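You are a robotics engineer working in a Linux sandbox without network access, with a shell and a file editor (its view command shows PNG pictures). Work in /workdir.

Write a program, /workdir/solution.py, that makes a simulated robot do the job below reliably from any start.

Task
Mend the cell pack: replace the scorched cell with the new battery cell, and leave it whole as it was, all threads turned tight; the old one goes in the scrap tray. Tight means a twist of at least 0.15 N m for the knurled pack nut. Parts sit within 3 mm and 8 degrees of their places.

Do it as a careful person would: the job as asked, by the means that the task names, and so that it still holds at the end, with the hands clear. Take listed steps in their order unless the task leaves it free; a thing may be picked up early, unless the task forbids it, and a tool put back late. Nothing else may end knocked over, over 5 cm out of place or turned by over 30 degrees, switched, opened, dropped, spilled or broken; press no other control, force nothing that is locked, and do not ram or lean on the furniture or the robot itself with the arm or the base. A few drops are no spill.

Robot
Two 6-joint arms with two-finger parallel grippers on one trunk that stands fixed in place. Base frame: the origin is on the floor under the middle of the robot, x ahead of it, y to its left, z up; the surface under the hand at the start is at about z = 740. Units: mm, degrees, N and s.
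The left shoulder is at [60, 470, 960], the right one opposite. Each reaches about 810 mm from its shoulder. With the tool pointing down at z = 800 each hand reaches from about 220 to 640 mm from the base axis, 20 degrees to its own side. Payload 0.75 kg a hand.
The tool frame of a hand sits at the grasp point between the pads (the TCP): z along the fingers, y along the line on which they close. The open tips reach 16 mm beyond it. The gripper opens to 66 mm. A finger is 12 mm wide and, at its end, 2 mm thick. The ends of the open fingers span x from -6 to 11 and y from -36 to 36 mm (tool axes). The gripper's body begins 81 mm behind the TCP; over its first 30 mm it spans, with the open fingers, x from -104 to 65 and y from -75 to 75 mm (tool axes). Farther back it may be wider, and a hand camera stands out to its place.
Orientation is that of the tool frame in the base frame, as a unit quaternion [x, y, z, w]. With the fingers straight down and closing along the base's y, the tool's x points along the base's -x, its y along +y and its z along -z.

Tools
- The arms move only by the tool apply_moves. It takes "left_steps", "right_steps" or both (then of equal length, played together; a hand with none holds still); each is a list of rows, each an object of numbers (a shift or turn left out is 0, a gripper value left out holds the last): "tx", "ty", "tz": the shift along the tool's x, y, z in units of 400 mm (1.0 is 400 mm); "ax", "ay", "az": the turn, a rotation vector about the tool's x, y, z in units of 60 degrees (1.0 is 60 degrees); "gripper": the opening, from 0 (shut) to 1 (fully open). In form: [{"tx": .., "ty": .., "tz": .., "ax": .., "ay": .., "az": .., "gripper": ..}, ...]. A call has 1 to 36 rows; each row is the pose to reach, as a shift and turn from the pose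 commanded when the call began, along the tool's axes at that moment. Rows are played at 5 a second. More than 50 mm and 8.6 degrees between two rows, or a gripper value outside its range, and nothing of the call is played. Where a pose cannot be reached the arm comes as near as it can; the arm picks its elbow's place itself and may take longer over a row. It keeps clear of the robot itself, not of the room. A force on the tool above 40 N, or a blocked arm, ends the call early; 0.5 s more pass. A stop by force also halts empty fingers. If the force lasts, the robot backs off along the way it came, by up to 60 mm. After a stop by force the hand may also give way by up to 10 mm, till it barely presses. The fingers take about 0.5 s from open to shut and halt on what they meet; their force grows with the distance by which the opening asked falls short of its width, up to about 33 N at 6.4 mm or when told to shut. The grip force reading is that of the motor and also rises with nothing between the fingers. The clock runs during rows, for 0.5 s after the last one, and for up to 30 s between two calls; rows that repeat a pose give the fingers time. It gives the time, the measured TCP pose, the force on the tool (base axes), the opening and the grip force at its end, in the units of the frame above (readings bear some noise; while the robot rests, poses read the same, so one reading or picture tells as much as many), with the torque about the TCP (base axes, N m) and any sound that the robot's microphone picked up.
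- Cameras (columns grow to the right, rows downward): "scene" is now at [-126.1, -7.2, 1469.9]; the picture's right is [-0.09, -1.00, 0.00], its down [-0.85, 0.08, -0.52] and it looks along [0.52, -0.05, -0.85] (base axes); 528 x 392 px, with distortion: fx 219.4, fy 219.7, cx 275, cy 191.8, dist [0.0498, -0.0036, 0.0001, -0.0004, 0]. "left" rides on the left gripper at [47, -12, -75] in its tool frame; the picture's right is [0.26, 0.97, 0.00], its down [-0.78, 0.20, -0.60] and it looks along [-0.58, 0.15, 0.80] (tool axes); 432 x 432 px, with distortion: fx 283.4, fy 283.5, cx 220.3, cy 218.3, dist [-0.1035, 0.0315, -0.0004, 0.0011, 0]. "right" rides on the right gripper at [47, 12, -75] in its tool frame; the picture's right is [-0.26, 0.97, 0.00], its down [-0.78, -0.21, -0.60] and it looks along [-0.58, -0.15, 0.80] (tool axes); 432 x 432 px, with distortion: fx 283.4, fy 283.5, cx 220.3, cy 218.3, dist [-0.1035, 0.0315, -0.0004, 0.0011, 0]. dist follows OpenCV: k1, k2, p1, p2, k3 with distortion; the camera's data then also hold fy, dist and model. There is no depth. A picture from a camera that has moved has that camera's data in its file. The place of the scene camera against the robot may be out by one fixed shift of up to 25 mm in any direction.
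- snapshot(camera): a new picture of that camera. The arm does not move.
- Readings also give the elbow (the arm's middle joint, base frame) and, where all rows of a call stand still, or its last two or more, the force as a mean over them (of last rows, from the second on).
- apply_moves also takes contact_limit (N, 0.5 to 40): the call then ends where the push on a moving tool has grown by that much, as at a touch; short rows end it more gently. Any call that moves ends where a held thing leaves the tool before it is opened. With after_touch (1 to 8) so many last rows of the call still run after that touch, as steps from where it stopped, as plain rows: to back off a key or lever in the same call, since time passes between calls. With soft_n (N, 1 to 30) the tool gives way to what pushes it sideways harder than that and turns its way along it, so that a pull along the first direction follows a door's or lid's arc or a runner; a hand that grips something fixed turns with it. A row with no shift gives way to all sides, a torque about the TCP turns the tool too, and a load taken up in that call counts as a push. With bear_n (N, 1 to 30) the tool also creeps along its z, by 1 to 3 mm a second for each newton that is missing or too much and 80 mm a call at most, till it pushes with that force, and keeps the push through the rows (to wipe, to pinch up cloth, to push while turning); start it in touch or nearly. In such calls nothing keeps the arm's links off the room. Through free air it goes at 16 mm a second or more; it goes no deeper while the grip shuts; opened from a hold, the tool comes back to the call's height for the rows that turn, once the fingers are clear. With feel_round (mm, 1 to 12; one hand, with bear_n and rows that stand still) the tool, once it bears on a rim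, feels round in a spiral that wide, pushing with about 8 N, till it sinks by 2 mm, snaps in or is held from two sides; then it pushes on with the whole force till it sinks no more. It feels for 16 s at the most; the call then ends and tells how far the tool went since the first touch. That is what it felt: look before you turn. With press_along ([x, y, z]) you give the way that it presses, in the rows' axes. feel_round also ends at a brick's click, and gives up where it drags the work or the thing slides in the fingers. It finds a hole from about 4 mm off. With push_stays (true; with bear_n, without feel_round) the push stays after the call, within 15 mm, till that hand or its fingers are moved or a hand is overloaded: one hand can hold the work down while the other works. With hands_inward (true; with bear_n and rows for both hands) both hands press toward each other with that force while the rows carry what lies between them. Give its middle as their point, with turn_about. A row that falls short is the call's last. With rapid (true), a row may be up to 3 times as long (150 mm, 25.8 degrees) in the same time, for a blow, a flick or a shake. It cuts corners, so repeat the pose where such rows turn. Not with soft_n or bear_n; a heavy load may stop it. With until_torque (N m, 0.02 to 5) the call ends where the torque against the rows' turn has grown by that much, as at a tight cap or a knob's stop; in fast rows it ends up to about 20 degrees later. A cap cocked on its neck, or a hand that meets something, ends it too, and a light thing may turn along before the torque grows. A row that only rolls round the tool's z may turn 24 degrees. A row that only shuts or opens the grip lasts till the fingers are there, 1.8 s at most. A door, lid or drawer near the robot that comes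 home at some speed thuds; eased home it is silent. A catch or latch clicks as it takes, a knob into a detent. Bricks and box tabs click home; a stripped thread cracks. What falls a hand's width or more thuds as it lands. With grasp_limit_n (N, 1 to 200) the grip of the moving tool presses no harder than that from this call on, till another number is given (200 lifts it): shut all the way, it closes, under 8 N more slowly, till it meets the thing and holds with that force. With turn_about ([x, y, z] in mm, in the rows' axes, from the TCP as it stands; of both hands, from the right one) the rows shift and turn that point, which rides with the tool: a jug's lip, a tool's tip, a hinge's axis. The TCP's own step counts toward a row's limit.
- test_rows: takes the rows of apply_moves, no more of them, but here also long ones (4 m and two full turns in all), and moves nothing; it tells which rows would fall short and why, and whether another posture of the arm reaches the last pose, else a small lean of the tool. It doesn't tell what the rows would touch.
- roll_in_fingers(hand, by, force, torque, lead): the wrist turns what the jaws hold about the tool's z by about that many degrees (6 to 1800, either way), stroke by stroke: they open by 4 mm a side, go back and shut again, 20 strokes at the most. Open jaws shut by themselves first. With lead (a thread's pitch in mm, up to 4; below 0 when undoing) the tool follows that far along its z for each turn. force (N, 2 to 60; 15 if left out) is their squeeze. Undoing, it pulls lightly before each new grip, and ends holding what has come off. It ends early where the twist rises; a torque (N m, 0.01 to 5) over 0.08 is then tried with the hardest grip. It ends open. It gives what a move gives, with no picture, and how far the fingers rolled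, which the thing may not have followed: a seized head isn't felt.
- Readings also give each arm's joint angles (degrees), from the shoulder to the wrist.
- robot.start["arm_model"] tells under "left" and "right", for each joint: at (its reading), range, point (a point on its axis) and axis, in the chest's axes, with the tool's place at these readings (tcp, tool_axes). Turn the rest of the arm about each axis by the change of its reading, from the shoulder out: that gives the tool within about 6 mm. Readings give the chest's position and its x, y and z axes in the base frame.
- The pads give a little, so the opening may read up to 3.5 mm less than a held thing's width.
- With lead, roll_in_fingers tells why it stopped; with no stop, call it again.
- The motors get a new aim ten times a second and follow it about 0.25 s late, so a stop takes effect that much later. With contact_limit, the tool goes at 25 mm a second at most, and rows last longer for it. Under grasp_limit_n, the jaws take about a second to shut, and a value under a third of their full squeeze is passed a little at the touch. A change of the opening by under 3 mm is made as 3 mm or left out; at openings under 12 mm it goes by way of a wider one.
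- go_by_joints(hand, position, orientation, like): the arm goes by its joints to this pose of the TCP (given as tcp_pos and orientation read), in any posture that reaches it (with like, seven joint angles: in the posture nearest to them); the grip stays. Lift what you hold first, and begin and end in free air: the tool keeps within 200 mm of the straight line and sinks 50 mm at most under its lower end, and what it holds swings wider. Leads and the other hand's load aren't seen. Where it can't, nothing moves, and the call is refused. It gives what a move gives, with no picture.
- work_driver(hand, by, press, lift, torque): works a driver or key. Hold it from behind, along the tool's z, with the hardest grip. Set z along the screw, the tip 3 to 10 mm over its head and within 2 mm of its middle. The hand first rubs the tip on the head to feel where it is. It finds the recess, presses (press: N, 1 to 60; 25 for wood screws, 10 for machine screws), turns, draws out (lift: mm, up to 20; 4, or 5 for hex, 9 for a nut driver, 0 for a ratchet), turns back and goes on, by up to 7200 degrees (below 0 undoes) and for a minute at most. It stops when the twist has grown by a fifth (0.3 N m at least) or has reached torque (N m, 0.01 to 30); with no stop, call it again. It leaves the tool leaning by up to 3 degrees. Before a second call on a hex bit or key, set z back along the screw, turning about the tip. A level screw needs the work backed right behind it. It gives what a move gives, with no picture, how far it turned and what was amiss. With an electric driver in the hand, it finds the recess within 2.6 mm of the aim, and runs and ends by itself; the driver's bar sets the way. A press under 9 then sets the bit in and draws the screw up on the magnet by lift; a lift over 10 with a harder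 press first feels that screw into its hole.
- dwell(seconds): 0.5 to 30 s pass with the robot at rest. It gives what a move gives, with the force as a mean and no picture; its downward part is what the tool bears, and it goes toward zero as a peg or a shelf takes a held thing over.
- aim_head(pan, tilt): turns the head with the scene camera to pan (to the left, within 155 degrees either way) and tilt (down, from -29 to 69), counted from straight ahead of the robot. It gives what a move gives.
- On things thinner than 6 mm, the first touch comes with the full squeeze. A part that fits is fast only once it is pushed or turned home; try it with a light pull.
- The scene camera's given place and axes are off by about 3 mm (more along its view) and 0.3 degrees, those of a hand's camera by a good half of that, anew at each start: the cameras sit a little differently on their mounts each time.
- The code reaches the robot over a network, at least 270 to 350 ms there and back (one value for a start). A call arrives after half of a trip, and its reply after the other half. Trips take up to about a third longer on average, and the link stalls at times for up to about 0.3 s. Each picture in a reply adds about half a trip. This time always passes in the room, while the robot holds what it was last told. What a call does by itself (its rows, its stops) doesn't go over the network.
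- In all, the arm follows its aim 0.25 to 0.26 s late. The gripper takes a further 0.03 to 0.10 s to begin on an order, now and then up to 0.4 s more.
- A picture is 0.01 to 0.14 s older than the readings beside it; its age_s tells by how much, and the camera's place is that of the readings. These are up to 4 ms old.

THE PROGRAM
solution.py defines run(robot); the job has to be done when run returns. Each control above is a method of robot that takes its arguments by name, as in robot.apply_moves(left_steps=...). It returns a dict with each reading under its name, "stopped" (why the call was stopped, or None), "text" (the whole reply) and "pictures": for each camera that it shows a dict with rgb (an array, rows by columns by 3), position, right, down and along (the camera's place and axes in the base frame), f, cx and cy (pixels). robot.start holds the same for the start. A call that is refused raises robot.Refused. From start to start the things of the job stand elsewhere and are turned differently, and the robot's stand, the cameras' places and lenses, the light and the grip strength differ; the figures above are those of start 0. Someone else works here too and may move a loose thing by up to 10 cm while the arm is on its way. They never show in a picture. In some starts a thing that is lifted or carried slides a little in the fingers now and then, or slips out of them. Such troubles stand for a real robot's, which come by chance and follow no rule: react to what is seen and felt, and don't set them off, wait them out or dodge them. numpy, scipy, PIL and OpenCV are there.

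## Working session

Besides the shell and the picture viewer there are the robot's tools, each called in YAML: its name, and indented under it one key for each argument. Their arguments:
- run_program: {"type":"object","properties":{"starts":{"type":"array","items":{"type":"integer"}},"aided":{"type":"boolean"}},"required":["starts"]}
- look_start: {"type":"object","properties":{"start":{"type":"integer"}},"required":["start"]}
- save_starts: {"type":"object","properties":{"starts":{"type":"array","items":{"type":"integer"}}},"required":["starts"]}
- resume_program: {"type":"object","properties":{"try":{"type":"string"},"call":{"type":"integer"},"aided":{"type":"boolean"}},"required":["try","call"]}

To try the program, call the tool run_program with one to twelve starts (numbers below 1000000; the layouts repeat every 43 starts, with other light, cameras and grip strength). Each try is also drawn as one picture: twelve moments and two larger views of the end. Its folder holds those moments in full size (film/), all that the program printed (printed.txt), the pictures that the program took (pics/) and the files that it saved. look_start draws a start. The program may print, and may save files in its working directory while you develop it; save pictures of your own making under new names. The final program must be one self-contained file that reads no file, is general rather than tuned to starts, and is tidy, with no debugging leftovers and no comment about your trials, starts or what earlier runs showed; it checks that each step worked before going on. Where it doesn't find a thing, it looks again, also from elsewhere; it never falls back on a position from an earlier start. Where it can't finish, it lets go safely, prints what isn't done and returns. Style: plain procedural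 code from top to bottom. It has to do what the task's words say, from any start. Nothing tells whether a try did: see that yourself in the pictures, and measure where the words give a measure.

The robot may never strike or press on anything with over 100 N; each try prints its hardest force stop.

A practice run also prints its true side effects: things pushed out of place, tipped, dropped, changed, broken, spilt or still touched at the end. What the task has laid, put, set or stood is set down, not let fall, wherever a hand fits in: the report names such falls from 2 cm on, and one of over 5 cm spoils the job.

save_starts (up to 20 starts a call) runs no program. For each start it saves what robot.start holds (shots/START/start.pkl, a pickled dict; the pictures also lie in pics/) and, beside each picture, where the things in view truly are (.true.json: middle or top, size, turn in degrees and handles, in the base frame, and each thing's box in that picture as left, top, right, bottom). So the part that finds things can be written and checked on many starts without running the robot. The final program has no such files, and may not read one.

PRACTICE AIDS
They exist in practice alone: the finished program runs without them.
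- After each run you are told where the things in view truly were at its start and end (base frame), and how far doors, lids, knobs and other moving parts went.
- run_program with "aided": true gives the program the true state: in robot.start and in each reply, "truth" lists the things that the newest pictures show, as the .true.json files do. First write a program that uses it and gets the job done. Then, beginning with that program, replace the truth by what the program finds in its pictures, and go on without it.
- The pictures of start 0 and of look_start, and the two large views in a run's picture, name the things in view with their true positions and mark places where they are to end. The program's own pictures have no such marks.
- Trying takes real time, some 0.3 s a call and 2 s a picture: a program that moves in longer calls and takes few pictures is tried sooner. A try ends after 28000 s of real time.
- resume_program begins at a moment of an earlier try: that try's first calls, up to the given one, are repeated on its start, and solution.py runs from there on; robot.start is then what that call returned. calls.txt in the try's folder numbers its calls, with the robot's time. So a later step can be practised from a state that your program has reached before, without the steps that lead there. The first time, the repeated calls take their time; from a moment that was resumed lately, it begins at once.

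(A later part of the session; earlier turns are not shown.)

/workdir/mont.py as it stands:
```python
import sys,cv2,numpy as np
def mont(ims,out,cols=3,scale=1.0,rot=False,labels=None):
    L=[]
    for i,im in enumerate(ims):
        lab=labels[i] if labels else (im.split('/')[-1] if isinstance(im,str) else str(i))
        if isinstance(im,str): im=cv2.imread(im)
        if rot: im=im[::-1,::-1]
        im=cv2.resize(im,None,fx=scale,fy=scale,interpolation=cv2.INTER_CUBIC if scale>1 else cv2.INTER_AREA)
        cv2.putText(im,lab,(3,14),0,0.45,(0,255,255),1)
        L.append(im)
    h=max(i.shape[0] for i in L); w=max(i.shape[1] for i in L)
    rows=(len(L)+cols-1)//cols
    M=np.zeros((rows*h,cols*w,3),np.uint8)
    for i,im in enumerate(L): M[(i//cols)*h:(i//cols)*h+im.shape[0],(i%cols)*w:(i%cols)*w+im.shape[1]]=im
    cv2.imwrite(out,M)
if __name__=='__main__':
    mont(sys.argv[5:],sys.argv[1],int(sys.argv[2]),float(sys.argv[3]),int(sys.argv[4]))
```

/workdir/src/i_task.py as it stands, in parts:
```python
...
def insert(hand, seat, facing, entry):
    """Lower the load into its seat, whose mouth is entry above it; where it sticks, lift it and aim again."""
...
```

```bash
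cd /workdir; cat src/g_look.py src/h_handle.py
```

```text
# ---------------------------------------------------------------- looking

MOUNTS = {"left": shift(47, -12, -75) @ turn(-31.19, -23.95, 72.46),
          "right": shift(47, 12, -75) @ turn(-25.67, -33.37, 100.85)}


def look(hand):
    """A hand camera's picture, with the camera's true pose and what hides part of the view.

    The picture's data refine the tool's pose, and it shows how a load sits in the fingers.
    """
    arm = ARMS[hand]
    picture = classify(call("snapshot", camera=hand)["pictures"][hand])
    arm["seen"] = camera_pose(picture) @ inv(MOUNTS[hand])
    arm["bias"] = 0.5 * arm["bias"] + 0.5 * (arm["seen"][:3, 3] - reading(hand, "tcp_pos"))
    picture["q"] = angles(hand)
    picture["pose"] = tool(hand) @ arm["mount"]
    picture["hiding"] = [(finger_model(reading(hand, "width")), inv(arm["mount"]))]
    if arm["load"]:
        measure_load(hand, picture)
        picture["hiding"].append((model_of(arm["load"]), inv(arm["mount"]) @ arm["held"]))
    trace_picture(picture)
    return picture


def measure_load(hand, picture):
    """Refit the pose of a held thing, which can slide and pivot between the pads."""
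    arm = ARMS[hand]
    name, pivot = arm["load"], GRIPS[arm["load"]]["height"]
    axes = frame(turn(z=heading(arm["held"][1, :3]) - 90)[:3, :3], [0, 0, pivot])
    for slide, searches in ((1, (10, 6, 4, 3, 3)), (4, (30, 20, 12, 8, 5, 3, 3))):
        pose, share, count = fit(picture, model_of(name), inv(arm["mount"]) @ arm["held"], picture["hiding"],
                                 (2 * slide, 0.4, 1.5 * slide, 0.1, 3 * slide, 0.5), searches, axes)
        trace("load", name, share, count, (arm["mount"] @ pose)[:3, 3], (arm["mount"] @ pose)[:2, 2] * 57.3)
        if share > 0.45 and count > 15:
            arm["held"] = arm["mount"] @ pose
            return


def recognise(picture, name, spread):
    """A thing's pose in the camera's frame: where it was, or else wherever the picture shows it."""
    hexagonal = name in ("pack", "top")
    kind = "open pack" if name == "pack" and "top" not in FITTED else name
    period = 360 if kind == "open pack" else 120
    camera, solids, axes = inv(picture["pose"]), model_of(name), shift(z=GRIPS[name]["height"])

    def best_fit(guess, step, searches):
        fits = [fit(picture, solids, camera @ guess @ turn(z=a), picture["hiding"], spread, searches, axes)
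                for a in (range(0, period, step) if hexagonal else [0])]
        most = max(share * count for _, share, count in fits)
        pose, share, count = next(f for f in fits if f[1] * f[2] >= 0.97 * most)
        trace("fit", kind, share, count, [f[2] for f in fits], (picture["pose"] @ pose)[:3, 3], lean_of(picture["pose"] @ pose))
        return pose if share > 0.5 and count > 25 else None

    pose = best_fit(PLACES[name], 60, (16, 10, 6, 4, 3, 3)) if name in PLACES else None
    if pose is None:
        for guess in spots(picture, kind, ground_seen(picture), (240, 240)):
            pose = best_fit(guess, 20, (16, 10, 6, 4, 3, 3)) if plausible(name, guess) else None
            if pose is not None:
                break
    return pose


def ground_seen(picture):
    """Where a camera's axis meets the table."""
    place, along = picture["pose"][:3, 3], picture["pose"][:3, 2]
    return place[:2] + along[:2] * (place[2] - TABLE_Z) / max(-along[2], 0.5)


def plausible(name, pose):
    """Whether a thing can stand there: not on the leaflet, whose pictures look like it, nor in the pack."""
    if name != "leaflet" and "leaflet" in PLACES:
        x, y, _ = carry(inv(PLACES["leaflet"]), pose[:3, 3])
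        if abs(x) < 260 and y > 0:
            return False
    return name in ("pack", "leaflet") or "pack" not in PLACES or norm(pose[:2, 3] - PLACES["pack"][:2, 3]) > 35


def sight(hand, name, picture=None):
    """Look at a thing and note where it stands; tell whether it was seen."""
    picture = picture or look(hand)
    firm = name == "top" or (name == "pack" and "top" in FITTED)
    pose = recognise(picture, name, (30, 30, 3, 1, 1, 20) if firm else (30, 30, 0.2, 0.05, 0.05, 20))
    if pose is None:
        return False
    pose, height = picture["pose"] @ pose, GRIPS[name]["height"]
    PLACES[name] = shift(*carry(pose, [0, 0, height]) - [0, 0, height]) @ turn(z=heading(pose[:3, 0]))
    require(lean_of(pose) < 6, f"{TITLES[name]} stands askew")
    return True


def ground_is(picture, material, place, radius):
    """How much of the ground about a place looks like a material, as far as it is in view."""
    seen = carry(inv(picture["pose"]), place + np.vstack([ring(r * radius, 0, 12) for r in (0.3, 0.65, 1)]))
    pixels = project(picture, seen)
    shown = (cast(picture["hiding"], unit(seen))[1] == BACK) & (abs(pixels - picture["cx"]) < picture["cx"]).all(1)
    return sample(picture["like"], pixels[None])[0, shown, material].mean() if shown.sum() > 3 else 1.0


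def viewpoint(hand, point, distance, spin=0.0, least=0.0):
    """A free pose that shows a point between the open fingers, leaning outward as the reach demands."""
    radial = outward(hand, point)
    poses = [upright(point[:2], point[2], radial, lean) @ turn(z=-spin - more) @ shift(15, 0, -distance)
             for lean in np.arange(least, 56, 5) for more in (0, -30, 30, -60, 60, -90, 90)]
    points, boxes = obstacles(), hand_boxes(FULL_OPEN)
    return next((p for p in poses if reaches(hand, p) and room([p], boxes, points) > 15), None)


def survey():
    """Look over the table with the scene camera, and note what is new or has been moved."""
    picture = STATE["scene"] = classify(call("snapshot", camera="scene")["pictures"]["scene"])
    picture.update(pose=shift(*STATE["scene shift"]) @ camera_pose(picture), hiding=[])
    trace_picture(picture)
    for name in ("leaflet", "tray", "pack", "top", "new", "old", "nut"):
        if name in FITTED or (name == "leaflet" and name in PLACES) or (name == "old" and STATE["scrapped"]):
            continue
        kind = "open pack" if name == "pack" and "top" not in FITTED else name
        found = [pose for pose in spots(picture, kind) if plausible(name, pose)]
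        stayed = name != "tray" and name in PLACES and any(norm(p[:2, 3] - PLACES[name][:2, 3]) < 15 for p in found)
        if found and not stayed:
            PLACES[name] = found[0]


def search(name):
    """Look for a thing with the hand cameras, all over the mat."""
    places = [p for p in grid([260, 420, 560], range(-375, 376, 150), [TABLE_Z + 40])
              if ground_is(STATE["scene"], MAT, p, 60) > 0.3]
    middle = PLACES["pack"][:3, 3] if "pack" in PLACES else np.array([350, 0, TABLE_Z])
    for place in sorted(places, key=lambda p: norm(p - middle)):
        hand, other = HANDS if place[1] > 0 else HANDS[::-1]
        pose = viewpoint(hand, place, 170)
        if pose is not None:
            go_home(other)
            travel(hand, pose, FULL_OPEN)
            if sight(hand, name):
                return
    raise Setback(f"{TITLES[name]} is not to be seen")


# ---------------------------------------------------------------- calibration

def calibrate_mount(hand, picture):
    """Find where the camera sits on the hand from the outline of the open fingers."""
    lines = [(FINGER_ROOT[0], FINGER_TIP[0], np.linspace(0.05, 0.96, 25)),
             (FINGER_TIP[0], FINGER_TIP[1], np.linspace(0.15, 0.85, 10)),
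             (FINGER_TIP[2], FINGER_ROOT[2], np.linspace(0.04, 0.7, 20))]
    points = np.array([a + (b - a) * t for a, b, steps in lines for t in steps]) + [0, reading(hand, "width") / 2, 0]
    ways = np.array([unit(b - a) for a, b, steps in lines for _ in steps])
    points, ways = np.vstack([points, points * [1, -1, 1]]), np.vstack([ways, ways * [-1, 1, -1]])

    def pixels_at(offset, where):
        return project(picture, carry(inv(shift(*offset) @ MOUNTS[hand]), where))

    offset = np.zeros(3)
    for reach in (25, 16, 10, 6, 3):
        pixels = pixels_at(offset, points)
        way = unit(pixels_at(offset, points + 0.1 * ways) - pixels)
        normals = np.c_[way[:, 1], -way[:, 0]]
        away, clear = find_edges(picture, pixels, normals, np.full(len(way), BLACK), np.full(len(way), BACK), reach)
        found = pixels + away[:, None] * normals
        result = least_squares(lambda x: np.r_[((pixels_at(x, points) - found) * normals).sum(1) * clear, x / 2],
                               offset, loss="cauchy", f_scale=reach / 4)
        offset = result.x
    share = np.mean((clear > 0.5) & (abs(result.fun[:-3]) < 1))
    trace("mount", hand, offset, share)
    if share > 0.6:
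        ARMS[hand]["mount"] = shift(*offset) @ MOUNTS[hand]
    return share > 0.6


def solve_offsets(hand, views):
    """Find the joints' offsets that make views of the standing pack agree.

    views holds pairs of joint readings and the pack's pose in the camera's frame.
    Gives the pack's pose, or None where the views disagree.
    """
    arm = ARMS[hand]
    first = forward(hand, views[0][0] + arm["offsets"])[0] @ arm["mount"] @ views[0][1]

    def pack_at(x):
        return shift(*first[:2, 3] + x[9:11], TABLE_Z) @ turn(z=heading(first[:3, 0]) + x[11])

    def misses(x):
        mount = shift(*x[6:9]) @ arm["mount"]
        errors = [pose_error(forward(hand, q + x[:6])[0] @ mount @ seen @ shift(z=80), pack_at(x) @ shift(z=80))
                  for q, seen in views]
        return np.r_[np.ravel(errors) / 0.2, x / [0.4, 0.5, 0.5, 3, 3, 2, 0.3, 0.3, 0.3, 50, 50, 20]]

    result = least_squares(misses, np.r_[arm["offsets"], np.zeros(6)])
    worst = 0.2 * abs(result.fun[:-12]).max()
    trace("calibrate", hand, result.x, worst)
    if worst > 1.2:
        return None
    arm["offsets"], arm["mount"] = result.x[:6], shift(*result.x[6:9]) @ arm["mount"]
    return pack_at(result.x)


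def calibrate_arm(hand):
    """Look at the pack from several sides to learn how the arm's readings err."""
    arm, views = ARMS[hand], []
    for distance, spin, least in ((130, 0, 5), (65, -60, 0), (60, 60, 0), (60, 0, 35), (60, 0, 0)):
        pose = viewpoint(hand, carry(PLACES["pack"], [0, 0, 81]), distance, spin, least)
        if pose is None:
            continue
        travel(hand, pose, FULL_OPEN)
        picture = look(hand)
        if not views:
            calibrate_mount(hand, picture)
        seen = recognise(picture, "pack", (50, 50, 20, 5, 5, 20))
        if seen is None:
            del PLACES["pack"]
            raise Setback("the pack is not where it was")
        views.append((picture["q"], seen))
        pack = solve_offsets(hand, views[1:] or views)
        require(pack is not None, "the views of the pack disagree")
        PLACES["pack"] = pack
    require(len(views) > 2, f"the {hand} hand can't get a view of the pack")
    arm["pack"] = PLACES["pack"][:2, 3]
    go_home(hand)


def join_frames(scene_pack):
    """Turn both arms' frames about their shoulders, and shift the scene camera's, to agree on the pack."""
    ways = [np.radians(1) * np.array([[0, -1], [1, 0]]) @ (ARMS[h]["pack"] - shoulder(h)[:2]) for h in HANDS]
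    gap = ARMS["right"]["pack"] - ARMS["left"]["pack"]
    trace("join", gap)
    if norm(gap) < 30:
        matrix = np.c_[ways[0], -ways[1]]
        turns = np.linalg.solve(matrix.T @ matrix + 2 * np.eye(2), matrix.T @ gap)
        for hand, angle in zip(HANDS, turns):
            ARMS[hand]["offsets"][0] += angle * np.sign(ARMS[hand]["model"]["axis"][0][2])
        PLACES["pack"] = frame(PLACES["pack"][:3, :3], [*ARMS["left"]["pack"] + ways[0] * turns[0], TABLE_Z])
    error = PLACES["pack"][:2, 3] - scene_pack[:2, 3]
    if norm(error) < 35:
        STATE["scene shift"] = error
        PLACES.update({name: shift(*error) @ pose for name, pose in PLACES.items() if name != "pack"})


# ---------------------------------------------------------------- picking and placing

def other_than(hand):
    return HANDS[hand == "left"]


def make_way(hand):
    """Send the other hand home unless it holds the pack."""
    if not STATE["holder"]:
        go_home(other_than(hand))


def grasp_on(name, pose, facing, tilt=0.0):
    point = carry(pose, [0, 0, GRIPS[name]["height"]])
    return upright(point[:2], point[2] + abs(tilt) / 20, facing, tilt) @ shift(-GRIPS[name]["aside"], 0, -TIP / 2)


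def roomiest(hand, poses, boxes, points):
    """Of the poses that the hand can get to, the one with the most room and the least turn of the wrist."""
    best, most = None, -np.inf
    for pose in poses:
        if reaches(hand, pose):
            free = room([pose, pose @ shift(z=-25)], boxes, points)
            worth = min(free, 30) - abs(wrap(facing_of(pose) - outward(hand, pose[:3, 3]))) / 40
            worth -= abs(wrap(facing_of(pose) - facing_of(ARMS[hand]["aim"]))) / 30
            if free > 6 and worth > most:
                best, most = pose, worth
    return best


def placing(hand, name, held, places):
    """The tool's pose to stand a held thing at the first of some places that allows it."""
    boxes, points = hand_boxes(GRIPS[name]["opening"], name, held), obstacles(name)
    for place in places:
        turns = [0] if name == "pack" else range(0, 360, 20)
        pose = roomiest(hand, [place @ turn(z=a) @ inv(held) for a in turns], boxes, points)
        if pose is not None:
            return pose
    return None


def free_places(hands, near):
    """Bare places on the mat that some hands reach from above, the nearest first."""
    places = grid(range(240, 600, 20), range(-420, 421, 20), [TABLE_Z])
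    for hand in hands:
        places = places[abs(norm(places[:, :2] - shoulder(hand)[:2], axis=1) - 430) < 135]
    taken = obstacles(*[arm["load"] for arm in ARMS.values()])
    gaps = np.minimum(cKDTree(taken[:, :2]).query(places[:, :2])[0],
                      cKDTree(STATE["reserved"][:, :2]).query(places[:, :2])[0] - 20)
    order = np.argsort(norm(places[:, :2] - near[:2], axis=1) + 8 * np.maximum(70 - gaps, 0))
    bare = (p for p in places[order[gaps[order] > 40]] if ground_is(STATE["scene"], MAT, p, 45) > 0.8)
    return [shift(*p) for p in islice(bare, 25)]


def plan_grasp(name, hands, suits, tilts):
    """A hand and a grasp on a loose thing that suit what is to follow, as upright as can be."""
    pose = PLACES[name]
    facings = heading(pose[:3, 0]) + np.arange(30, 390, 60 if name in ("pack", "top") else 15)
    boxes, points = hand_boxes(GRIPS[name]["opening"]), obstacles(name)
    for tilt in tilts:
        for hand in hands:
            grasps = [grasp_on(name, pose, facing, tilt) for facing in facings]
            for _ in range(6 if name in ("pack", "top") else 1):
                grasp = roomiest(hand, grasps, boxes, points)
                if grasp is not None and suits(hand, inv(grasp) @ pose):
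                    return hand, grasp
                grasps = [g for g in grasps if g is not grasp]
    return None, None


def must_see(hand, name):
    """Note where a thing stands, looking again from higher up if it is not in view."""
    if sight(hand, name):
        return
    move(hand, within_reach(hand, shift(z=90) @ tool(hand)))
    if not sight(hand, name):
        PLACES.pop(name, None)
        raise Setback(f"{TITLES[name]} is not where it was")


def take(hand, name, pose, grasp, lift):
    """Close the fingers on a thing that has just been seen, and lift it."""
    arm = ARMS[hand]
    settle(hand, grasp @ shift(z=-26), 1.5)
    require(approach(hand, grasp) < 4, f"the fingers met something beside {TITLES[name]}")
    width = grip(hand, 0)
    require(abs(width + 1.5 - GRIPS[name]["width"]) < 3, f"the fingers missed {TITLES[name]}")
    held = inv(tool(hand)) @ pose
    pinched = carry(held, [0, 0, GRIPS[name]["height"]])
    arm["load"], arm["held"] = name, shift(y=-pinched[1]) @ held
    trace("TAKE", hand, name, width, pinched)
    require(back_off(hand, lift, max(TIP, held[2, 3])), f"{TITLES[name]} doesn't lift")
    FITTED.discard(name)
    PLACES.pop(name, None)


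def fetch(name, hands, suits, tilts=(0, 15, 30, 45)):
    """Pick up a loose thing, following it if it has been moved; give the hand that has it."""
    for _ in range(4):
        if name not in PLACES:
            search(name)
        hand, grasp = plan_grasp(name, hands, suits, tilts)
        require(hand, f"no hand can get at {TITLES[name]}")
        planned = PLACES[name]
        make_way(hand)
        travel(hand, grasp @ shift(z=-50), GRIPS[name]["opening"])
        must_see(hand, name)
        if norm(pose_error(PLACES[name], planned)) < 10:
            take(hand, name, PLACES[name], PLACES[name] @ inv(planned) @ grasp, 6)
            return hand
    raise Setback(f"{TITLES[name]} doesn't stay in place")


def let_go(hand):
    grip(hand, GRIPS[ARMS[hand]["load"]]["opening"])
    back_off(hand, 24)
    move(hand, within_reach(hand, tool(hand) @ shift(z=-22)))


def set_down(hand, places, ground=MAT):
    """Stand the load at one of some places, and open the fingers once the ground bears it."""
    arm = ARMS[hand]
    name = arm["load"]
    goal = placing(hand, name, arm["held"], places)
    require(goal is not None, f"there is no place for {TITLES[name]}")
    place = goal @ arm["held"]
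    travel(hand, shift(z=22 if ground == MAT else 55) @ goal)
    picture = look(hand)
    if name != "pack" and ground_is(picture, ground, place[:3, 3], GRIPS[name]["width"] / 2 + 12) < 0.6:
        STATE["reserved"] = np.vstack([STATE["reserved"], place[:3, 3]])
        raise Setback(f"the place for {TITLES[name]} has changed")
    goal = place @ inv(arm["held"])
    settle(hand, shift(z=14) @ goal, 3, 4)
    require(lower(hand, goal[2, 3]) < 8, f"{TITLES[name]} met something on its way down")
    trace("DOWN", hand, name, pose_error(tool(hand) @ arm["held"], place))
    PLACES[name] = place
    let_go(hand)


def park(hand):
    """Stand the load on the mat nearby, and see that it stays."""
    name = ARMS[hand]["load"]
    set_down(hand, free_places([hand], tool(hand)[:3, 3]))
    must_see(hand, name)


def bring(name, places, ground=MAT):
    """Move a loose thing to one of some places; give the hand that did it."""
    hands = sorted(HANDS, key=lambda hand: norm(places[0][:3, 3] - shoulder(hand)))
    hand = fetch(name, hands, lambda hand, held: placing(hand, name, held, places) is not None)
    set_down(hand, places, ground)
    return hand


def stage(name, hand):
    """Move a loose thing to where a hand can take it from above."""
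    places = free_places(HANDS, PLACES[name][:3, 3])[:8] + free_places([hand], PLACES[name][:3, 3])
    require(places, "the mat has no free place")
    must_see(bring(name, sorted(places, key=lambda p: norm(p[:3, 3] - PLACES[name][:3, 3]))), name)
```

```bash
cd /workdir; cat src/i_task.py
```

```text
# ---------------------------------------------------------------- holding the pack

def above_pack(pack, limit=REACH - 8):
    """The hands that can work on the pack from straight above, the nearer first."""
    xy = pack[:2, 3]
    return sorted((hand for hand in HANDS if reaches(hand, upright(xy, TABLE_Z + 130, outward(hand, xy)), limit=limit)),
                  key=lambda hand: norm(xy - shoulder(hand)[:2]))


def side_grasp(pack, way, back=0.0, up=0.0, tilt=78.0):
    """The holding hand, pointing along a heading, on two flats of the top or on its way there."""
    middle = carry(pack, [0, 0, GRIPS["pack"]["height"]])
    return upright(middle[:2] - (5 + back) * toward(way), middle[2] + up, way, tilt) @ shift(-3, 0, -TIP)


def stroke_range(hand, pack, way):
    """The widest run of facings through which a hand can turn the nut while the other holds the pack."""
    boxes, points = hand_boxes(GRIPS["nut"]["opening"]), obstacles("pack", "nut", "old", "new")
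    best, run = [0], []
    for facing in outward(hand, pack[:3, 3]) + np.arange(-160, 161, 10):
        free = abs(wrap(facing - way)) < 125 and room([grasp_on("nut", pack @ shift(z=NUT_Z), facing)], boxes, points) > 15
        run = run + [facing] if free else []
        best = max(best, run, key=len)
    half = min((best[-1] - best[0]) / 2, 80)
    return np.mean(best) - half, np.mean(best) + half


def plan_hold(pack, limit):
    """The best way for one hand to hold the pack from the side while the other turns the nut."""
    plans, boxes = [], hand_boxes(FULL_OPEN)
    for worker in above_pack(pack, limit):
        holder = other_than(worker)
        for way in heading(pack[:3, 0]) + np.arange(30, 390, 60):
            poses = [side_grasp(pack, way), side_grasp(pack, way, 25, 14), side_grasp(pack, way, 50, 70)]
            if not all(reaches(holder, pose, True) for pose in poses):
                continue
            wrists = np.array([posture(holder, pose)[3:5] for pose in poses])
            free = room(poses, boxes, obstacles("pack", "nut", "old", "new"))
            if abs(wrists[:, 1]).max() > 100 or free < 0:
                continue
            first, last = stroke_range(worker, pack, way)
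            in_way = [name for name in ("new", "old", "nut") if name in PLACES
                      and room(poses, boxes, carry(PLACES[name], OUTLINES[name])) < 18]
            cost = (2 * max(0, 15 - free) + 8 * len(in_way) + (160 - last + first) / 5
                    + max(0, norm(pack[:2, 3] - shoulder(worker)[:2]) - 520) / 12)
            if last - first >= 60:
                plans.append(dict(cost=cost, worker=worker, holder=holder, way=way, stroke=(first, last),
                                  in_way=in_way, pack=pack, free=free, wrists=wrists))
    return min(plans, key=lambda plan: plan["cost"], default=None)


def arrange_pack():
    """Where the hands can't both get at the whole pack, shift it a little."""
    pack, options = PLACES["pack"], []
    for radius, angle in ((0, 0), (0, 12), (18, 0), (18, 12), (32, 0), (32, 18), (70, 0), (110, 30)):
        for offset in np.unique(ring(radius, 0), axis=0):
            for spin in {angle, -angle}:
                place = shift(*offset) @ pack @ turn(z=spin)
                gap = norm(obstacles("pack")[:, :2] - place[:2, 3], axis=1).min()
                plan = plan_hold(place, REACH - 8 - 4 * (radius > 0)) if gap > 50 or radius == 0 else None
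                if plan:
                    options.append((plan["cost"] + 6 * (radius + angle > 0) + radius / 6 + angle / 6, place, radius + angle))
        if options and min(option[0] for option in options) < 18 + radius:
            break
    require(options, "the hands can't both get at the pack")
    _, place, change = min(options, key=lambda option: option[0])
    trace("ARRANGE", pose_error(place, pack))
    if change:
        STATE.setdefault("pack's place", pack)
        must_see(bring("pack", [place]), "pack")


def prepare_hold():
    """Plan the hold, and clear loose things out of the holding hand's way."""
    plan = plan_hold(PLACES["pack"], REACH - 8) or plan_hold(PLACES["pack"], REACH + 2)
    require(plan, "the hands can't both get at the pack")
    trace("PLAN", {k: v for k, v in plan.items() if k not in ("pack", "wrists")}, plan["wrists"].ravel())
    STATE["reserved"] = hand_points(side_grasp(PLACES["pack"], plan["way"]))
    for name in plan["in_way"]:
        stage(name, plan["worker"])
    return plan


def hold_pack(plan):
    """Take the top by two flats from the side, and press the pack lightly onto the mat."""
    hand, planned = plan["holder"], plan["pack"]
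    for each in HANDS:
        go_home(each)
    grip(hand, FULL_OPEN)
    swing(hand, side_grasp(planned, plan["way"], 50, 70))
    STATE["holder"] = hand
    move(hand, side_grasp(planned, plan["way"], 50, 30, 62))
    require(sight(hand, "pack") and norm(pose_error(PLACES["pack"], planned)) < 15, "the pack is not where it was")
    trace("SIDE", pose_error(PLACES["pack"], planned), joints(hand))
    settle(hand, side_grasp(PLACES["pack"], plan["way"], 25, 14), 2, 4)
    settle(hand, side_grasp(PLACES["pack"], plan["way"]), 1, 2)
    require(abs(grip(hand, 0) + 1.5 - GRIPS["pack"]["width"]) < 3, "the holding hand missed the pack's top")
    for _ in range(8):
        play(hand, [shift(z=-3) @ ARMS[hand]["aim"]])
        trace("press", lack(hand, side_grasp(PLACES["pack"], plan["way"])), reading(hand, "wrist_force"))
        if pushing(hand) > TOUCH - 1:
            break


def release_pack():
    hand = STATE["holder"]
    if hand:
        go_home(other_than(hand))
        grip(hand, FULL_OPEN)
        back_off(hand, 20)
        move(hand, shift(*-25 * toward(facing_of(tool(hand))), TABLE_Z + 155 - tool(hand)[2, 3]) @ tool(hand))
        swing(hand, home(hand))
        STATE["holder"] = None


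# ---------------------------------------------------------------- the nut

PITCH = 0.8
TIGHT = 0.15


def regrip_nut(hand, facing, rise):
    """Open, roll the wrist back, and take the nut again on the rod's axis."""
    grip(hand, GRIPS["nut"]["opening"])
    roll(hand, wrap(facing_of(tool(hand)) - facing), 23)
    picture = look(hand)
    seen, share, _ = fit(picture, model_of("pack"), inv(picture["pose"]) @ PLACES["pack"], picture["hiding"],
                         (5, 5, 3, 1, 1, 3), (10, 6, 4, 3, 3), shift(z=NUT_Z))
    require(share > 0.45, "the pack has shifted in the holding hand")
    PLACES["pack"] = picture["pose"] @ seen
    trace("regrip", share, PLACES["pack"][:3, 3], lean_of(PLACES["pack"]), heading(PLACES["pack"][:3, 0]))
    settle(hand, grasp_on("nut", PLACES["pack"] @ shift(z=NUT_Z + rise - 1), facing), 0.8, 1.5)
    require(abs(grip(hand, 0) + 1.2 - GRIPS["nut"]["width"]) < 2.5, "the fingers missed the nut")


def nut_lifts(hand):
    """Pull lightly on the nut; tell whether it came away, and ease off again if it didn't."""
    aim = ARMS[hand]["aim"]

    def height():
        return tool(hand)[2, 3] - tool(STATE["holder"])[2, 3]

    start = height()
    withdraw(hand, 7)
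    for _ in range(10):
        trace("pull", height() - start, reading(hand, "wrist_force"), tool(STATE["holder"])[2, 3])
        if height() - start > 5:
            return True
        if pushing(hand) < -TOUCH - 1:
            break
        play(hand, [shift(z=-3.5) @ ARMS[hand]["aim"]])
    play(hand, [aim, aim])
    return False


def twist(hand):
    """The torque with which the hand tightens, friction included."""
    return reading(hand, "moment")[2]


def take_off_nut():
    if "nut" not in FITTED:
        return
    arrange_pack()
    plan = prepare_hold()
    hand, (first, last) = plan["worker"], plan["stroke"]
    hold_pack(plan)
    travel(hand, grasp_on("nut", PLACES["pack"] @ shift(z=NUT_Z + 45), first), GRIPS["nut"]["opening"])
    must_see(hand, "pack")
    settle(hand, grasp_on("nut", PLACES["pack"] @ shift(z=NUT_Z + 24), first), 1.5)
    approach(hand, grasp_on("nut", PLACES["pack"] @ shift(z=NUT_Z + 1), first), 1.5)
    for turns in np.arange(0, 12, (last - first) / 360):
        rise = min(PITCH * turns, 4.5)
        regrip_nut(hand, first, rise)
        roll(hand, first - last)
        trace("UNDO", turns, twist(hand), pushing(hand), reading(hand, "width"))
        held = inv(tool(hand)) @ PLACES["pack"] @ shift(z=ROD_Z - 1.5)
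        if nut_lifts(hand):
            ARMS[hand].update(load="nut", held=shift(y=-held[1, 3]) @ held)
            FITTED.discard("nut")
            STATE["turns"] = max(turns, STATE["turns"])
            back_off(hand, 8)
            move(hand, within_reach(hand, shift(z=20) @ tool(hand)))
            look(hand)
            park(hand)
            release_pack()
            return
    raise Setback("the nut doesn't come off")


def tighten(hand, facing, span):
    """Turn the seated nut on in short goes until the pads slip; give the twist that it took."""
    most = 0.0
    for _ in range(3):
        regrip_nut(hand, facing, -1)
        twists = []
        for _ in range(6):
            aim = ARMS[hand]["aim"] @ turn(z=7)
            play(hand, [aim] * 4)
            twists.append(twist(hand))
        trace("TIGHTEN", np.array(twists), twist(STATE["holder"]))
        grip(hand, GRIPS["nut"]["opening"])
        play(hand, [ARMS[hand]["aim"] @ turn(z=7)] * 4)
        trace("friction", twist(hand))
        most = max(most, max(twists) - max(twist(hand), 0))
    return most


def put_on_nut():
    plan = prepare_hold()
    hand, (first, last) = plan["worker"], plan["stroke"]
    if "nut" not in FITTED:
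        have_ready("nut", [hand])
    hold_pack(plan)
    if "nut" in FITTED:
        travel(hand, grasp_on("nut", PLACES["pack"] @ shift(z=NUT_Z + 45), last), GRIPS["nut"]["opening"])
        must_see(hand, "pack")
        settle(hand, grasp_on("nut", PLACES["pack"] @ shift(z=NUT_Z + 24), last), 1.5)
        approach(hand, grasp_on("nut", PLACES["pack"] @ shift(z=NUT_Z + 1), last), 1.5)
    else:
        fetch("nut", [hand], lambda *_: True, [0])
        start_nut(hand, last, last - first)
    for turns in np.arange(0, 12, (last - first) / 360):
        regrip_nut(hand, last, max(4 - PITCH * turns, 0))
        reply = roll(hand, last - first, 12, until_torque=0.17)
        trace("SCREW", turns, twist(hand), twist(STATE["holder"]), pushing(hand), reading(hand, "width"), reply["stopped"])
        if reply["stopped"] or twist(hand) > 0.16:
            break
    taken = tighten(hand, last, last - first)
    print(f"the nut took a twist of {taken:.2f} N m")
    require(taken >= TIGHT, "the nut is not tight")
    back_off(hand, 20)
    move(hand, within_reach(hand, shift(z=30) @ tool(hand)))
    release_pack()


def start_nut(hand, facing, span):
    """Set the nut on the rod's tip and turn it until the thread holds it."""
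    for miss in MISSES:
        seat = aim_at_pack(hand, shift(z=ROD_Z), facing, shift(0, 0, -38))
        goal = seat @ shift(*miss)
        settle(hand, shift(z=16) @ goal, 1.5, depth=ARMS[hand]["held"][2, 3])
        approach(hand, shift(z=3) @ goal, 0.6, ARMS[hand]["held"][2, 3])
        left = lower(hand, goal[2, 3])
        roll(hand, span, 12, until_torque=0.17)
        trace("START", left, lack(hand, goal), pushing(hand), twist(hand))
        if not nut_lifts(hand):
            FITTED.add("nut")
            return
    raise Setback("the nut doesn't catch the thread")


# ---------------------------------------------------------------- the top and the cells

MISSES = [(0, 0), (0, 0), (1.8, 0), (-1.8, 0), (0, 1.8), (0, -1.8), (3.5, 0), (-3.5, 0)]   # aims, try by try


def seated(pack, seat, held, facing=None):
    """The tool's pose with a held part in its seat; a round part may be turned to suit a facing."""
    pose = pack @ seat @ inv(held)
    return pose if facing is None else pack @ seat @ turn(z=facing - facing_of(pose)) @ inv(held)


def aim_at_pack(hand, seat, facing, standoff):
    """Look at the pack and the load from a standoff; give the tool's pose with the load in its seat."""
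    for _ in range(3):
        planned = PLACES["pack"]
        travel(hand, seated(planned, seat, ARMS[hand]["held"], facing) @ standoff)
        must_see(hand, "pack")
        goal = seated(PLACES["pack"], seat, ARMS[hand]["held"], facing)
        require(reaches(hand, goal), "the pack is out of the hand's reach")
        require(lean_of(goal) > 170, f"{TITLES[ARMS[hand]['load']]} has pivoted in the fingers")
        if norm(pose_error(PLACES["pack"], planned)) < 8:
            return goal
    raise Setback("the pack doesn't stay in place")


def insert(hand, seat, facing, entry):
    """Lower the load into its seat, whose mouth is entry above it; where it sticks, lift it and aim again."""
    arm = ARMS[hand]
    name = arm["load"]
    for miss in MISSES:
        goal = aim_at_pack(hand, seat, facing, shift(z=-entry - 18)) @ shift(*miss)
        depth = arm["held"][2, 3]
        settle(hand, shift(z=entry + 15) @ goal, 1.5, 4, depth)
        approach(hand, shift(z=entry + 2.5) @ goal, 0.8, depth)
        left = lower(hand, goal[2, 3])
        trace("INSERT", name, miss, left, lack(hand, goal, depth))
        if left < 3.5:
            FITTED.add(name)
            let_go(hand)
            return
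        back_off(hand, entry + 4 - left, depth)
    raise Setback(f"{TITLES[name]} doesn't go into its place")


def have_ready(name, hands):
    """See to it that one of some hands can take a loose thing from straight above."""
    if name not in PLACES:
        search(name)
    if not plan_grasp(name, hands, lambda *_: True, [0])[0]:
        stage(name, hands[0])


def cell_facing(hand):
    """The facing from which the fingers fit beside the scorched cell's place, with its cup in view."""
    radial = outward(hand, PLACES["pack"][:3, 3])
    return radial + np.clip(wrap(heading(PLACES["pack"][:3, 0]) + 180 - radial), -160, 160)


def working_hands():
    hands = above_pack(PLACES["pack"]) or above_pack(PLACES["pack"], REACH + 4)
    require(hands, "no hand reaches the pack from above")
    return hands


def plus_ends(picture):
    """For each cup of the open pack, whether it shows the white ring of a sound cell's plus end."""
    points = np.array([ring(5.5, FLOOR_Z + CELL_H - 1.5, 12) + [*cup, 0] for cup in CUPS])
    pixels = project(picture, carry(inv(picture["pose"]) @ PLACES["pack"], points))
    shares = sample(picture["like"], pixels)[..., WHITE].mean(1)
    trace("plus", shares)
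    return list(shares > 0.3)


def take_off_top():
    if "top" not in FITTED:
        return
    hand = working_hands()[0]
    facings = heading(PLACES["pack"][:3, 0]) + np.arange(30, 390, 60)
    planned = PLACES["pack"]
    grasp = roomiest(hand, [grasp_on("pack", planned, f) for f in facings], hand_boxes(FULL_OPEN), obstacles("pack"))
    require(grasp is not None, "no hand can get at the pack's top")
    make_way(hand)
    travel(hand, grasp @ shift(z=-55), FULL_OPEN)
    must_see(hand, "pack")
    require(norm(pose_error(PLACES["pack"], planned)) < 15, "the pack is not where it was")
    STATE["top's heading"] = heading(PLACES["pack"][:3, 0])
    take(hand, "top", PLACES["pack"] @ shift(z=TOP_Z), PLACES["pack"] @ inv(planned) @ grasp, ROD_Z - TOP_Z)
    move(hand, within_reach(hand, shift(z=20) @ tool(hand)))
    park(hand)


def tray_places():
    """Places on the tray's floor, out of the holding hand's way and the middle first."""
    points = sorted(grid(range(-40, 41, 20), [-24, 0, 24], [4]), key=norm)
    places = [PLACES["tray"] @ shift(*point) for point in points]
    return [p for p in places if norm(STATE["reserved"] - carry(p, [0, 0, CELL_H]), axis=1).min() > 50]


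def take_out_old():
    if "old" not in FITTED:
        return
    hand = min(working_hands(), key=lambda hand: norm(PLACES["tray"][:3, 3] - shoulder(hand)))
    make_way(hand)
    travel(hand, viewpoint(hand, carry(PLACES["pack"], [0, 0, TOP_Z]), 70), FULL_OPEN)
    picture = look(hand)
    require(sight(hand, "pack", picture), "the pack is not where it was")
    require(plus_ends(picture) == [False, True, True], "the scorched cell can't be told from the others")
    planned, seat = PLACES["pack"], shift(*CUPS[0], FLOOR_Z)
    travel(hand, grasp_on("old", planned @ seat, cell_facing(hand)) @ shift(z=-58), GRIPS["old"]["opening"])
    must_see(hand, "pack")
    require(norm(pose_error(PLACES["pack"], planned)) < 15, "the pack is not where it was")
    cell = PLACES["pack"] @ seat
    take(hand, "old", cell, grasp_on("old", cell, cell_facing(hand)), RIM_Z - FLOOR_Z + 10)
    move(hand, within_reach(hand, tool(hand) @ shift(45, 0, -15)), step=15)
    if placing(hand, "old", ARMS[hand]["held"], tray_places()) is None:
        park(hand)
    else:
        set_down(hand, tray_places(), RED)
        check_scrapped(hand)


def check_scrapped(hand):
    picture = look(hand)
    STATE["scrapped"] = True
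    del PLACES["old"]


def put_in_new():
    if "new" in FITTED:
        return
    hands, seat = working_hands(), shift(*CUPS[0], FLOOR_Z)
    have_ready("new", hands)
    hand = fetch("new", hands, lambda *_: True, [0])
    aim_at_pack(hand, seat, cell_facing(hand), shift(45, 0, -45))
    insert(hand, seat, cell_facing(hand), RIM_Z - FLOOR_Z)
    grip(hand, FULL_OPEN)
    picture = look(hand)
    require(sight(hand, "pack", picture) and all(plus_ends(picture)), "the pack doesn't show three plus ends")


def put_on_top():
    if "top" in FITTED:
        return
    hands = working_hands()
    seat = shift(z=TOP_Z) @ turn(z=120 * round((STATE["top's heading"] - heading(PLACES["pack"][:3, 0])) / 120))
    boxes, points = hand_boxes(FULL_OPEN), obstacles("pack", "top")
    have_ready("top", hands)
    hand = fetch("top", hands, lambda hand, held: roomiest(
        hand, [seated(PLACES["pack"], seat, held)], boxes, points) is not None, [0])
    aim_at_pack(hand, seat, None, shift(-35, 0, -52))
    insert(hand, seat, None, ROD_Z - TOP_Z)
    must_see(hand, "pack")


def scrap_old():
    if not STATE["scrapped"]:
        STATE["reserved"] = DECK
        check_scrapped(bring("old", tray_places(), RED))


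# ---------------------------------------------------------------- the job

def get_bearings():
    for hand in HANDS:
        go_home(hand)
    survey()
    require("pack" in PLACES and "tray" in PLACES, "the pack or the tray is not to be seen")
    scene_pack = PLACES["pack"]
    for hand in HANDS:
        calibrate_arm(hand)
    join_frames(scene_pack)
    survey()


def clear_hands():
    """Set down what is held, let go of the pack, and bring both hands home."""
    for hand in HANDS:
        if hand != STATE["holder"] and norm(lack(hand, home(hand))) > 40:
            if ARMS[hand]["load"] in FITTED or not ARMS[hand]["load"]:
                grip(hand, max(reading(hand, "width") + 12, 33))
            back_off(hand, 25)
            if ARMS[hand]["load"]:
                park(hand)
            go_home(hand)
    release_pack()


def begin(robot):
    start = robot.start
    for store in (STATE, PLACES, FITTED):
        store.clear()
    FITTED.update(("old", "top", "nut"))
    STATE.update({"robot": robot, "reply": start, "chest": shift(*start["chest position"]), "holder": None,
                  "scene shift": np.zeros(2), "reserved": DECK, "scrapped": False, "turns": 0})
    for hand in HANDS:
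        ARMS[hand] = dict(model=start["arm_model"][hand], offsets=np.zeros(6), mount=MOUNTS[hand],
                          bias=np.zeros(3), seen=None, load=None, held=None)
        ARMS[hand]["aim"] = read_pose(hand)
        calibrate_mount(hand, classify(start["pictures"][hand]))


STEPS = [(get_bearings, "find the things"), (take_off_nut, "take the nut off"), (take_off_top, "take the top off"),
         (take_out_old, "take the scorched cell out"), (put_in_new, "put the new cell in"),
         (put_on_top, "put the top back"), (put_on_nut, "screw the nut tight"),
         (scrap_old, "put the scorched cell in the scrap tray"), (clear_hands, "bring the hands clear")]


def persist(step, tries=6):
    """Do a step; after a setback, empty the hands, look over the table and begin it again."""
    for attempt in range(tries):
        try:
            if attempt:
                clear_hands()
                survey()
            step()
            return True
        except (Setback, STATE["robot"].Refused) as trouble:
            print(trouble)
            trace("SETBACK", trouble)
    return False


def run(robot):
    begin(robot)
    for done, (step, _) in enumerate(STEPS):
        trace_step(done)
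        if not persist(step):
            persist(clear_hands, 2)
            print("not done:", "; ".join(words for _, words in STEPS[done:]))
            return
    print("the pack is mended")
```

```bash
cd /workdir; cat > solution.py <<'E'
import sys; sys.path.insert(0,'/workdir'); exec(open('/workdir/dev.py').read())
E
cat > g.sh <<'E'
#!/bin/bash
# usage: g.sh rundir [pattern]
d=$(ls -d /workdir/runs/*$1* | tail -1)
echo $d
grep -E "${2:-STEP|SETBACK|PLAN|ARRANGE|SIDE|TAKE|DOWN|UNDO|INSERT|START|SCREW|TIGHTEN|friction|#}" $d/o.txt | cut -c1-${3:-220}
E
chmod +x g.sh
```

```text
(no output)
```

run_program:
  starts: [7,25]

```text
start 7: the program ran to its end; ended at 796 s after 561 calls; force stops 0; side effects: none; picture: runs/033_start7/film.png
truly, at the start (base frame, mm): cell pack base middle [357.0, 40.0, 787.0], turned -95.0 degrees; battery cell middle [364.0, 26.0, 780.0], turned -95.0 degrees; battery cell middle [366.0, 53.0, 780.0], turned -95.0 degrees; battery cell middle [447.0, 211.0, 772.0], turned -14.0 degrees; cell pack top middle [357.0, 40.0, 817.0], turned -95.0 degrees; knurled pack nut middle [357.0, 40.0, 834.0], turned -95.0 degrees; scorched cell middle [342.0, 41.0, 780.0], turned -95.0 degrees; scrap top [372.0, -216.0, 744.0], turned -89.0 degrees; scrap tray middle [372.0, -216.0, 757.0], turned -89.0 degrees; leaflet middle [617.0, -57.0, 873.0], turned -98.0 degrees
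truly, at the end (base frame, mm): cell pack base middle [373.0, 53.0, 787.0], turned -95.0 degrees; battery cell middle [447.0, 211.0, 772.0], turned -14.0 degrees; cell pack top middle [373.0, 53.0, 817.0], turned -93.0 degrees; knurled pack nut middle [352.0, 65.0, 829.0], turned -133.0 degrees; scorched cell middle [358.0, 54.0, 780.0], turned -93.0 degrees; scrap top [372.0, -216.0, 744.0], turned -89.0 degrees; scrap tray middle [372.0, -216.0, 757.0], turned -89.0 degrees
the fingers missed the nut
the fingers missed the nut
the fingers missed the nut
the fingers missed the nut
the fingers missed the nut
the fingers missed the nut
not done: take the nut off; take the top off; take the scorched cell out; put the new cell in; put the top back; screw the nut tight; put the scorched cell in the scrap tray; bring the hands clear

start 25: the program ran to its end; ended at 904 s after 625 calls; force stops 0; side effects: none; picture: runs/033_start25/film.png
truly, at the start (base frame, mm): cell pack base middle [417.0, 67.0, 787.0], turned -56.0 degrees; battery cell middle [431.0, 60.0, 780.0], turned -56.0 degrees; battery cell middle [416.0, 82.0, 780.0], turned -56.0 degrees; battery cell middle [389.0, 168.0, 772.0], turned -89.0 degrees; cell pack top middle [417.0, 67.0, 817.0], turned -56.0 degrees; knurled pack nut middle [417.0, 67.0, 834.0], turned -56.0 degrees; scorched cell middle [404.0, 58.0, 780.0], turned -56.0 degrees; scrap top [296.0, -229.0, 744.0], turned -101.0 degrees; scrap tray middle [296.0, -229.0, 757.0], turned -101.0 degrees; leaflet middle [647.0, 48.0, 873.0], turned -76.0 degrees
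truly, at the end (base frame, mm): cell pack base middle [425.0, 70.0, 787.0], turned -58.0 degrees; battery cell middle [412.0, 62.0, 780.0], turned -10.0 degrees; cell pack top middle [425.0, 71.0, 817.0], turned -177.0 degrees; knurled pack nut middle [304.0, 154.0, 747.0], turned -95.0 degrees; scorched cell middle [236.0, 73.0, 772.0], turned -98.0 degrees; scrap top [296.0, -229.0, 744.0], turned -101.0 degrees; scrap tray middle [296.0, -229.0, 757.0], turned -101.0 degrees
the pack doesn't stay in place
the nut is not where it was
no hand can get at the nut
no hand can get at the nut
no hand can get at the nut
the nut is not where it was
no hand can get at the nut
not done: screw the nut tight; put the scorched cell in the scrap tray; bring the hands clear
```

```bash
cd /workdir; ./g.sh 033_start7 | head -40; ./g.sh 033_start25
```

```text
/workdir/runs/033_start7
0.0 STEP 0 find the things {}
62.4 STEP 1 take the nut off {'leaflet': (514, -47, 740, -98), 'tray': (368, -218, 740, 91), 'pack': (357, 36, 740, 54), 'new': (445, 201, 740, 0)}
62.4 ARRANGE [0. 0. 0. 0. 0. 0.]
62.4 PLAN {'cost': np.float64(4.486579795700503), 'worker': 'left', 'holder': 'right', 'way': np.float64(84.6156202613138), 'stroke': (np.float64(-35.475410107705216), np.float64(104.52458989229478)), 'in_way': [], 'free
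70.2 SIDE [-0.42  0.39 -0.7   0.    0.   -1.39] [ 44.3  30.3 114.2 -65.9 -40.9  37.4]
104.8 UNDO 0.0 0.03 6.1 25.0
134.2 UNDO 0.39 -0.03 -0.2 24.2
162.8 UNDO 0.78 0.02 6.1 24.8
187.2 UNDO 1.17 0.01 0.1 25.0
204.2 UNDO 1.56 -0.09 0.3 24.5
218.1 UNDO 1.94 -0.02 -0.1 24.5
229.8 UNDO 2.33 -0.07 -0.4 25.0
242.7 UNDO 2.72 -0.02 3.7 24.5
255.6 UNDO 3.11 -0.06 0.1 24.5
267.3 UNDO 3.5 0.0 -0.6 25.0
280.2 UNDO 3.89 -0.06 1.2 24.5
306.5 UNDO 4.28 -0.02 5.5 24.8
334.2 UNDO 4.67 -0.04 0.5 24.8
348.2 UNDO 5.06 -0.04 1.0 24.8
366.9 UNDO 5.44 -0.06 1.3 24.2
383.0 UNDO 5.83 0.0 2.9 24.8
404.3 SETBACK the fingers missed the nut
429.6 ARRANGE [0. 0. 0. 0. 0. 0.]
429.6 PLAN {'cost': np.float64(4.658196046572312), 'worker': 'left', 'holder': 'right', 'way': np.float64(85.54069718658019), 'stroke': (np.float64(-34.77379295690121), np.float64(105.22620704309878)), 'in_way': [], 'fre
437.5 SIDE [-1.75 -0.07 -1.58 -0.3   0.59 -1.89] [ 43.2  31.1 112.1 -69.2 -41.6  39.9]
477.7 SETBACK the fingers missed the nut
503.3 ARRANGE [0. 0. 0. 0. 0. 0.]
503.3 PLAN {'cost': np.float64(4.540418919765756), 'worker': 'left', 'holder': 'right', 'way': np.float64(85.45653970539269), 'stroke': (np.float64(-34.580236612862635), np.float64(105.41976338713737)), 'in_way': [], 'fr
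511.2 SIDE [-0.1   0.43 -1.42 -0.01 -0.06 -1.66] [ 43.6  31.4 111.6 -69.3 -41.2  40. ]
545.9 SETBACK the fingers missed the nut
573.8 ARRANGE [0. 0. 0. 0. 0. 0.]
573.8 PLAN {'cost': np.float64(4.448261921430533), 'worker': 'left', 'holder': 'right', 'way': np.float64(85.19738125338586), 'stroke': (np.float64(-34.24953603985948), np.float64(105.75046396014052)), 'in_way': [], 'fre
581.6 SIDE [-0.05  0.52 -1.72 -0.07 -0.23 -1.18] [ 43.8  31.7 111.  -68.9 -41.   40.3]
616.3 SETBACK the fingers missed the nut
643.2 ARRANGE [0. 0. 0. 0. 0. 0.]
643.2 PLAN {'cost': np.float64(4.439383073404014), 'worker': 'left', 'holder': 'right', 'way': np.float64(85.8203451504638), 'stroke': (np.float64(-33.887440551854205), np.float64(106.11255944814579)), 'in_way': [], 'fre
651.1 SIDE [ 0.12  0.88 -1.3  -0.18 -0.27 -1.  ] [ 43.4  32.4 109.8 -70.4 -41.4  41. ]
692.4 SETBACK the fingers missed the nut
719.2 ARRANGE [0. 0. 0. 0. 0. 0.]
/workdir/runs/033_start25
0.0 STEP 0 find the things {}
55.1 STEP 1 take the nut off {'leaflet': (540, 34, 740, -76), 'tray': (290, -215, 740, 78), 'pack': (414, 70, 740, -27), 'new': (383, 171, 740, 0)}
55.1 ARRANGE [0. 0. 0. 0. 0. 0.]
55.1 PLAN {'cost': np.float64(1.1395561342506066), 'worker': 'left', 'holder': 'right', 'way': np.float64(62.85248099795356), 'stroke': (np.float64(-53.440040152755145), np.float64(106.55995984724485)), 'in_way': [], 'fr
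62.5 SIDE [-0.1  -0.22 -0.9   0.    0.    1.14] [ 52.   32.9 108.2 -22.1 -22.9  17.4]
97.8 UNDO 0.0 -0.06 1.4 24.9
126.1 UNDO 0.44 -0.03 0.1 24.9
151.7 UNDO 0.89 -0.03 6.1 24.3
177.4 UNDO 1.33 -0.02 1.8 24.6
200.7 UNDO 1.78 -0.05 4.8 24.9
213.4 UNDO 2.22 -0.05 1.1 24.6
239.7 UNDO 2.67 -0.02 2.8 24.6
268.9 UNDO 3.11 -0.05 3.0 24.9
294.1 UNDO 3.56 -0.01 1.3 24.6
306.3 UNDO 4.0 -0.05 0.2 24.3
318.5 UNDO 4.44 -0.09 1.4 24.6
341.5 UNDO 4.89 -0.04 3.0 24.6
367.1 UNDO 5.33 -0.06 -0.3 24.6
380.4 UNDO 5.78 0.02 0.8 24.9
401.6 DOWN left nut [ 1.5  -1.44 -0.99 -0.2  -0.3  -0.01]
430.9 STEP 2 take the top off {'leaflet': (540, 34, 740, -76), 'tray': (290, -215, 740, 78), 'pack': (420, 70, 740, -26), 'new': (383, 171, 740, 0), 'nut': (300, 158, 739, -139)}
446.8 TAKE left top 54.3 [ 1.63 -0.22  6.48]
470.9 DOWN left top [-0.36 -0.86  0.57  0.15  0.68  0.09]
482.7 STEP 3 take the scorched cell out {'leaflet': (540, 34, 740, -76), 'tray': (290, -215, 740, 78), 'pack': (418, 71, 740, -25), 'new': (383, 171, 740, 0), 'nut': (300, 158, 739, -139), 'top': (339, 238, 740, -40)}
504.2 TAKE left old 16.5 [2.69 0.34 5.59]
528.1 DOWN left old [ 4.73 -4.92 -1.72 -0.8  -0.69  0.05]
541.5 STEP 4 put the new cell in {'leaflet': (540, 34, 740, -76), 'tray': (290, -215, 740, 78), 'pack': (418, 72, 740, -145), 'new': (383, 171, 740, 0), 'nut': (300, 158, 739, -139), 'top': (339, 238, 740, -40), 'old': (
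555.4 TAKE left new 16.5 [2.21 0.72 8.52]
580.1 INSERT new (0, 0) 13.71 [ 1.04  2.23 13.68  0.03  0.36 -0.21]
616.3 INSERT new (0, 0) -2.73 [ 0.44 -0.24 -2.74  0.22 -0.31 -0.24]
632.7 STEP 5 put the top back {'leaflet': (540, 34, 740, -76), 'tray': (290, -215, 740, 78), 'pack': (418, 71, 740, -145), 'nut': (300, 158, 739, -139), 'top': (339, 238, 740, -40), 'old': (233, 75, 739, 177)}
651.3 TAKE left top 54.3 [2.32 0.07 7.5 ]
674.0 SETBACK the pack doesn't stay in place
694.6 DOWN left top [-0.66  0.29  0.06  0.63  0.72 -0.04]
729.2 TAKE left top 54.3 [ 0.77 -0.51  6.98]
769.1 INSERT top (0, 0) -0.05 [ 3.76 -0.91 -0.07  0.28  0.59 -0.04]
783.6 STEP 6 screw the nut tight {'leaflet': (540, 34, 740, -76), 'tray': (290, -215, 740, 78), 'pack': (419, 69, 740, 94), 'nut': (463, 523, 740, 0), 'old': (498, 480, 740, 0)}
783.6 PLAN {'cost': np.float64(1.5054761369991638), 'worker': 'left', 'holder': 'right', 'way': np.float64(424.4825115698333), 'stroke': (np.float64(-53.08943796949356), np.float64(106.91056203050644)), 'in_way': [], 'fr
795.5 SIDE [ 0.65  0.44 -0.66  0.    0.   -0.1 ] [ 50.3  33.3 107.3 -30.1 -22.9  23.3]
820.3 SETBACK the nut is not where it was
845.8 PLAN {'cost': np.float64(1.5145661651511944), 'worker': 'left', 'holder': 'right', 'way': np.float64(424.38243330681064), 'stroke': (np.float64(-53.00614191208848), np.float64(106.99385808791152)), 'in_way': [], 'f
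845.8 SETBACK no hand can get at the nut
845.8 PLAN {'cost': np.float64(1.5145661651511944), 'worker': 'left', 'holder': 'right', 'way': np.float64(424.38243330681064), 'stroke': (np.float64(-53.00614191208848), np.float64(106.99385808791152)), 'in_way': [], 'f
845.8 SETBACK no hand can get at the nut
845.8 PLAN {'cost': np.float64(1.5145661651511944), 'worker': 'left', 'holder': 'right', 'way': np.float64(424.38243330681064), 'stroke': (np.float64(-53.00614191208848), np.float64(106.99385808791152)), 'in_way': [], 'f
845.8 SETBACK no hand can get at the nut
845.8 PLAN {'cost': np.float64(1.5145661651511944), 'worker': 'left', 'holder': 'right', 'way': np.float64(424.38243330681064), 'stroke': (np.float64(-53.00614191208848), np.float64(106.99385808791152)), 'in_way': [], 'f
858.6 SIDE [ 0.83  2.52  0.11  0.    0.   -0.03] [ 50.5  33.4 107.1 -28.7 -23.2  22.1]
877.8 SETBACK the nut is not where it was
903.0 PLAN {'cost': np.float64(1.4056536642873045), 'worker': 'left', 'holder': 'right', 'way': np.float64(424.3486710073087), 'stroke': (np.float64(-52.76025730415094), np.float64(107.23974269584906)), 'in_way': [], 'fr
903.0 SETBACK no hand can get at the nut
```

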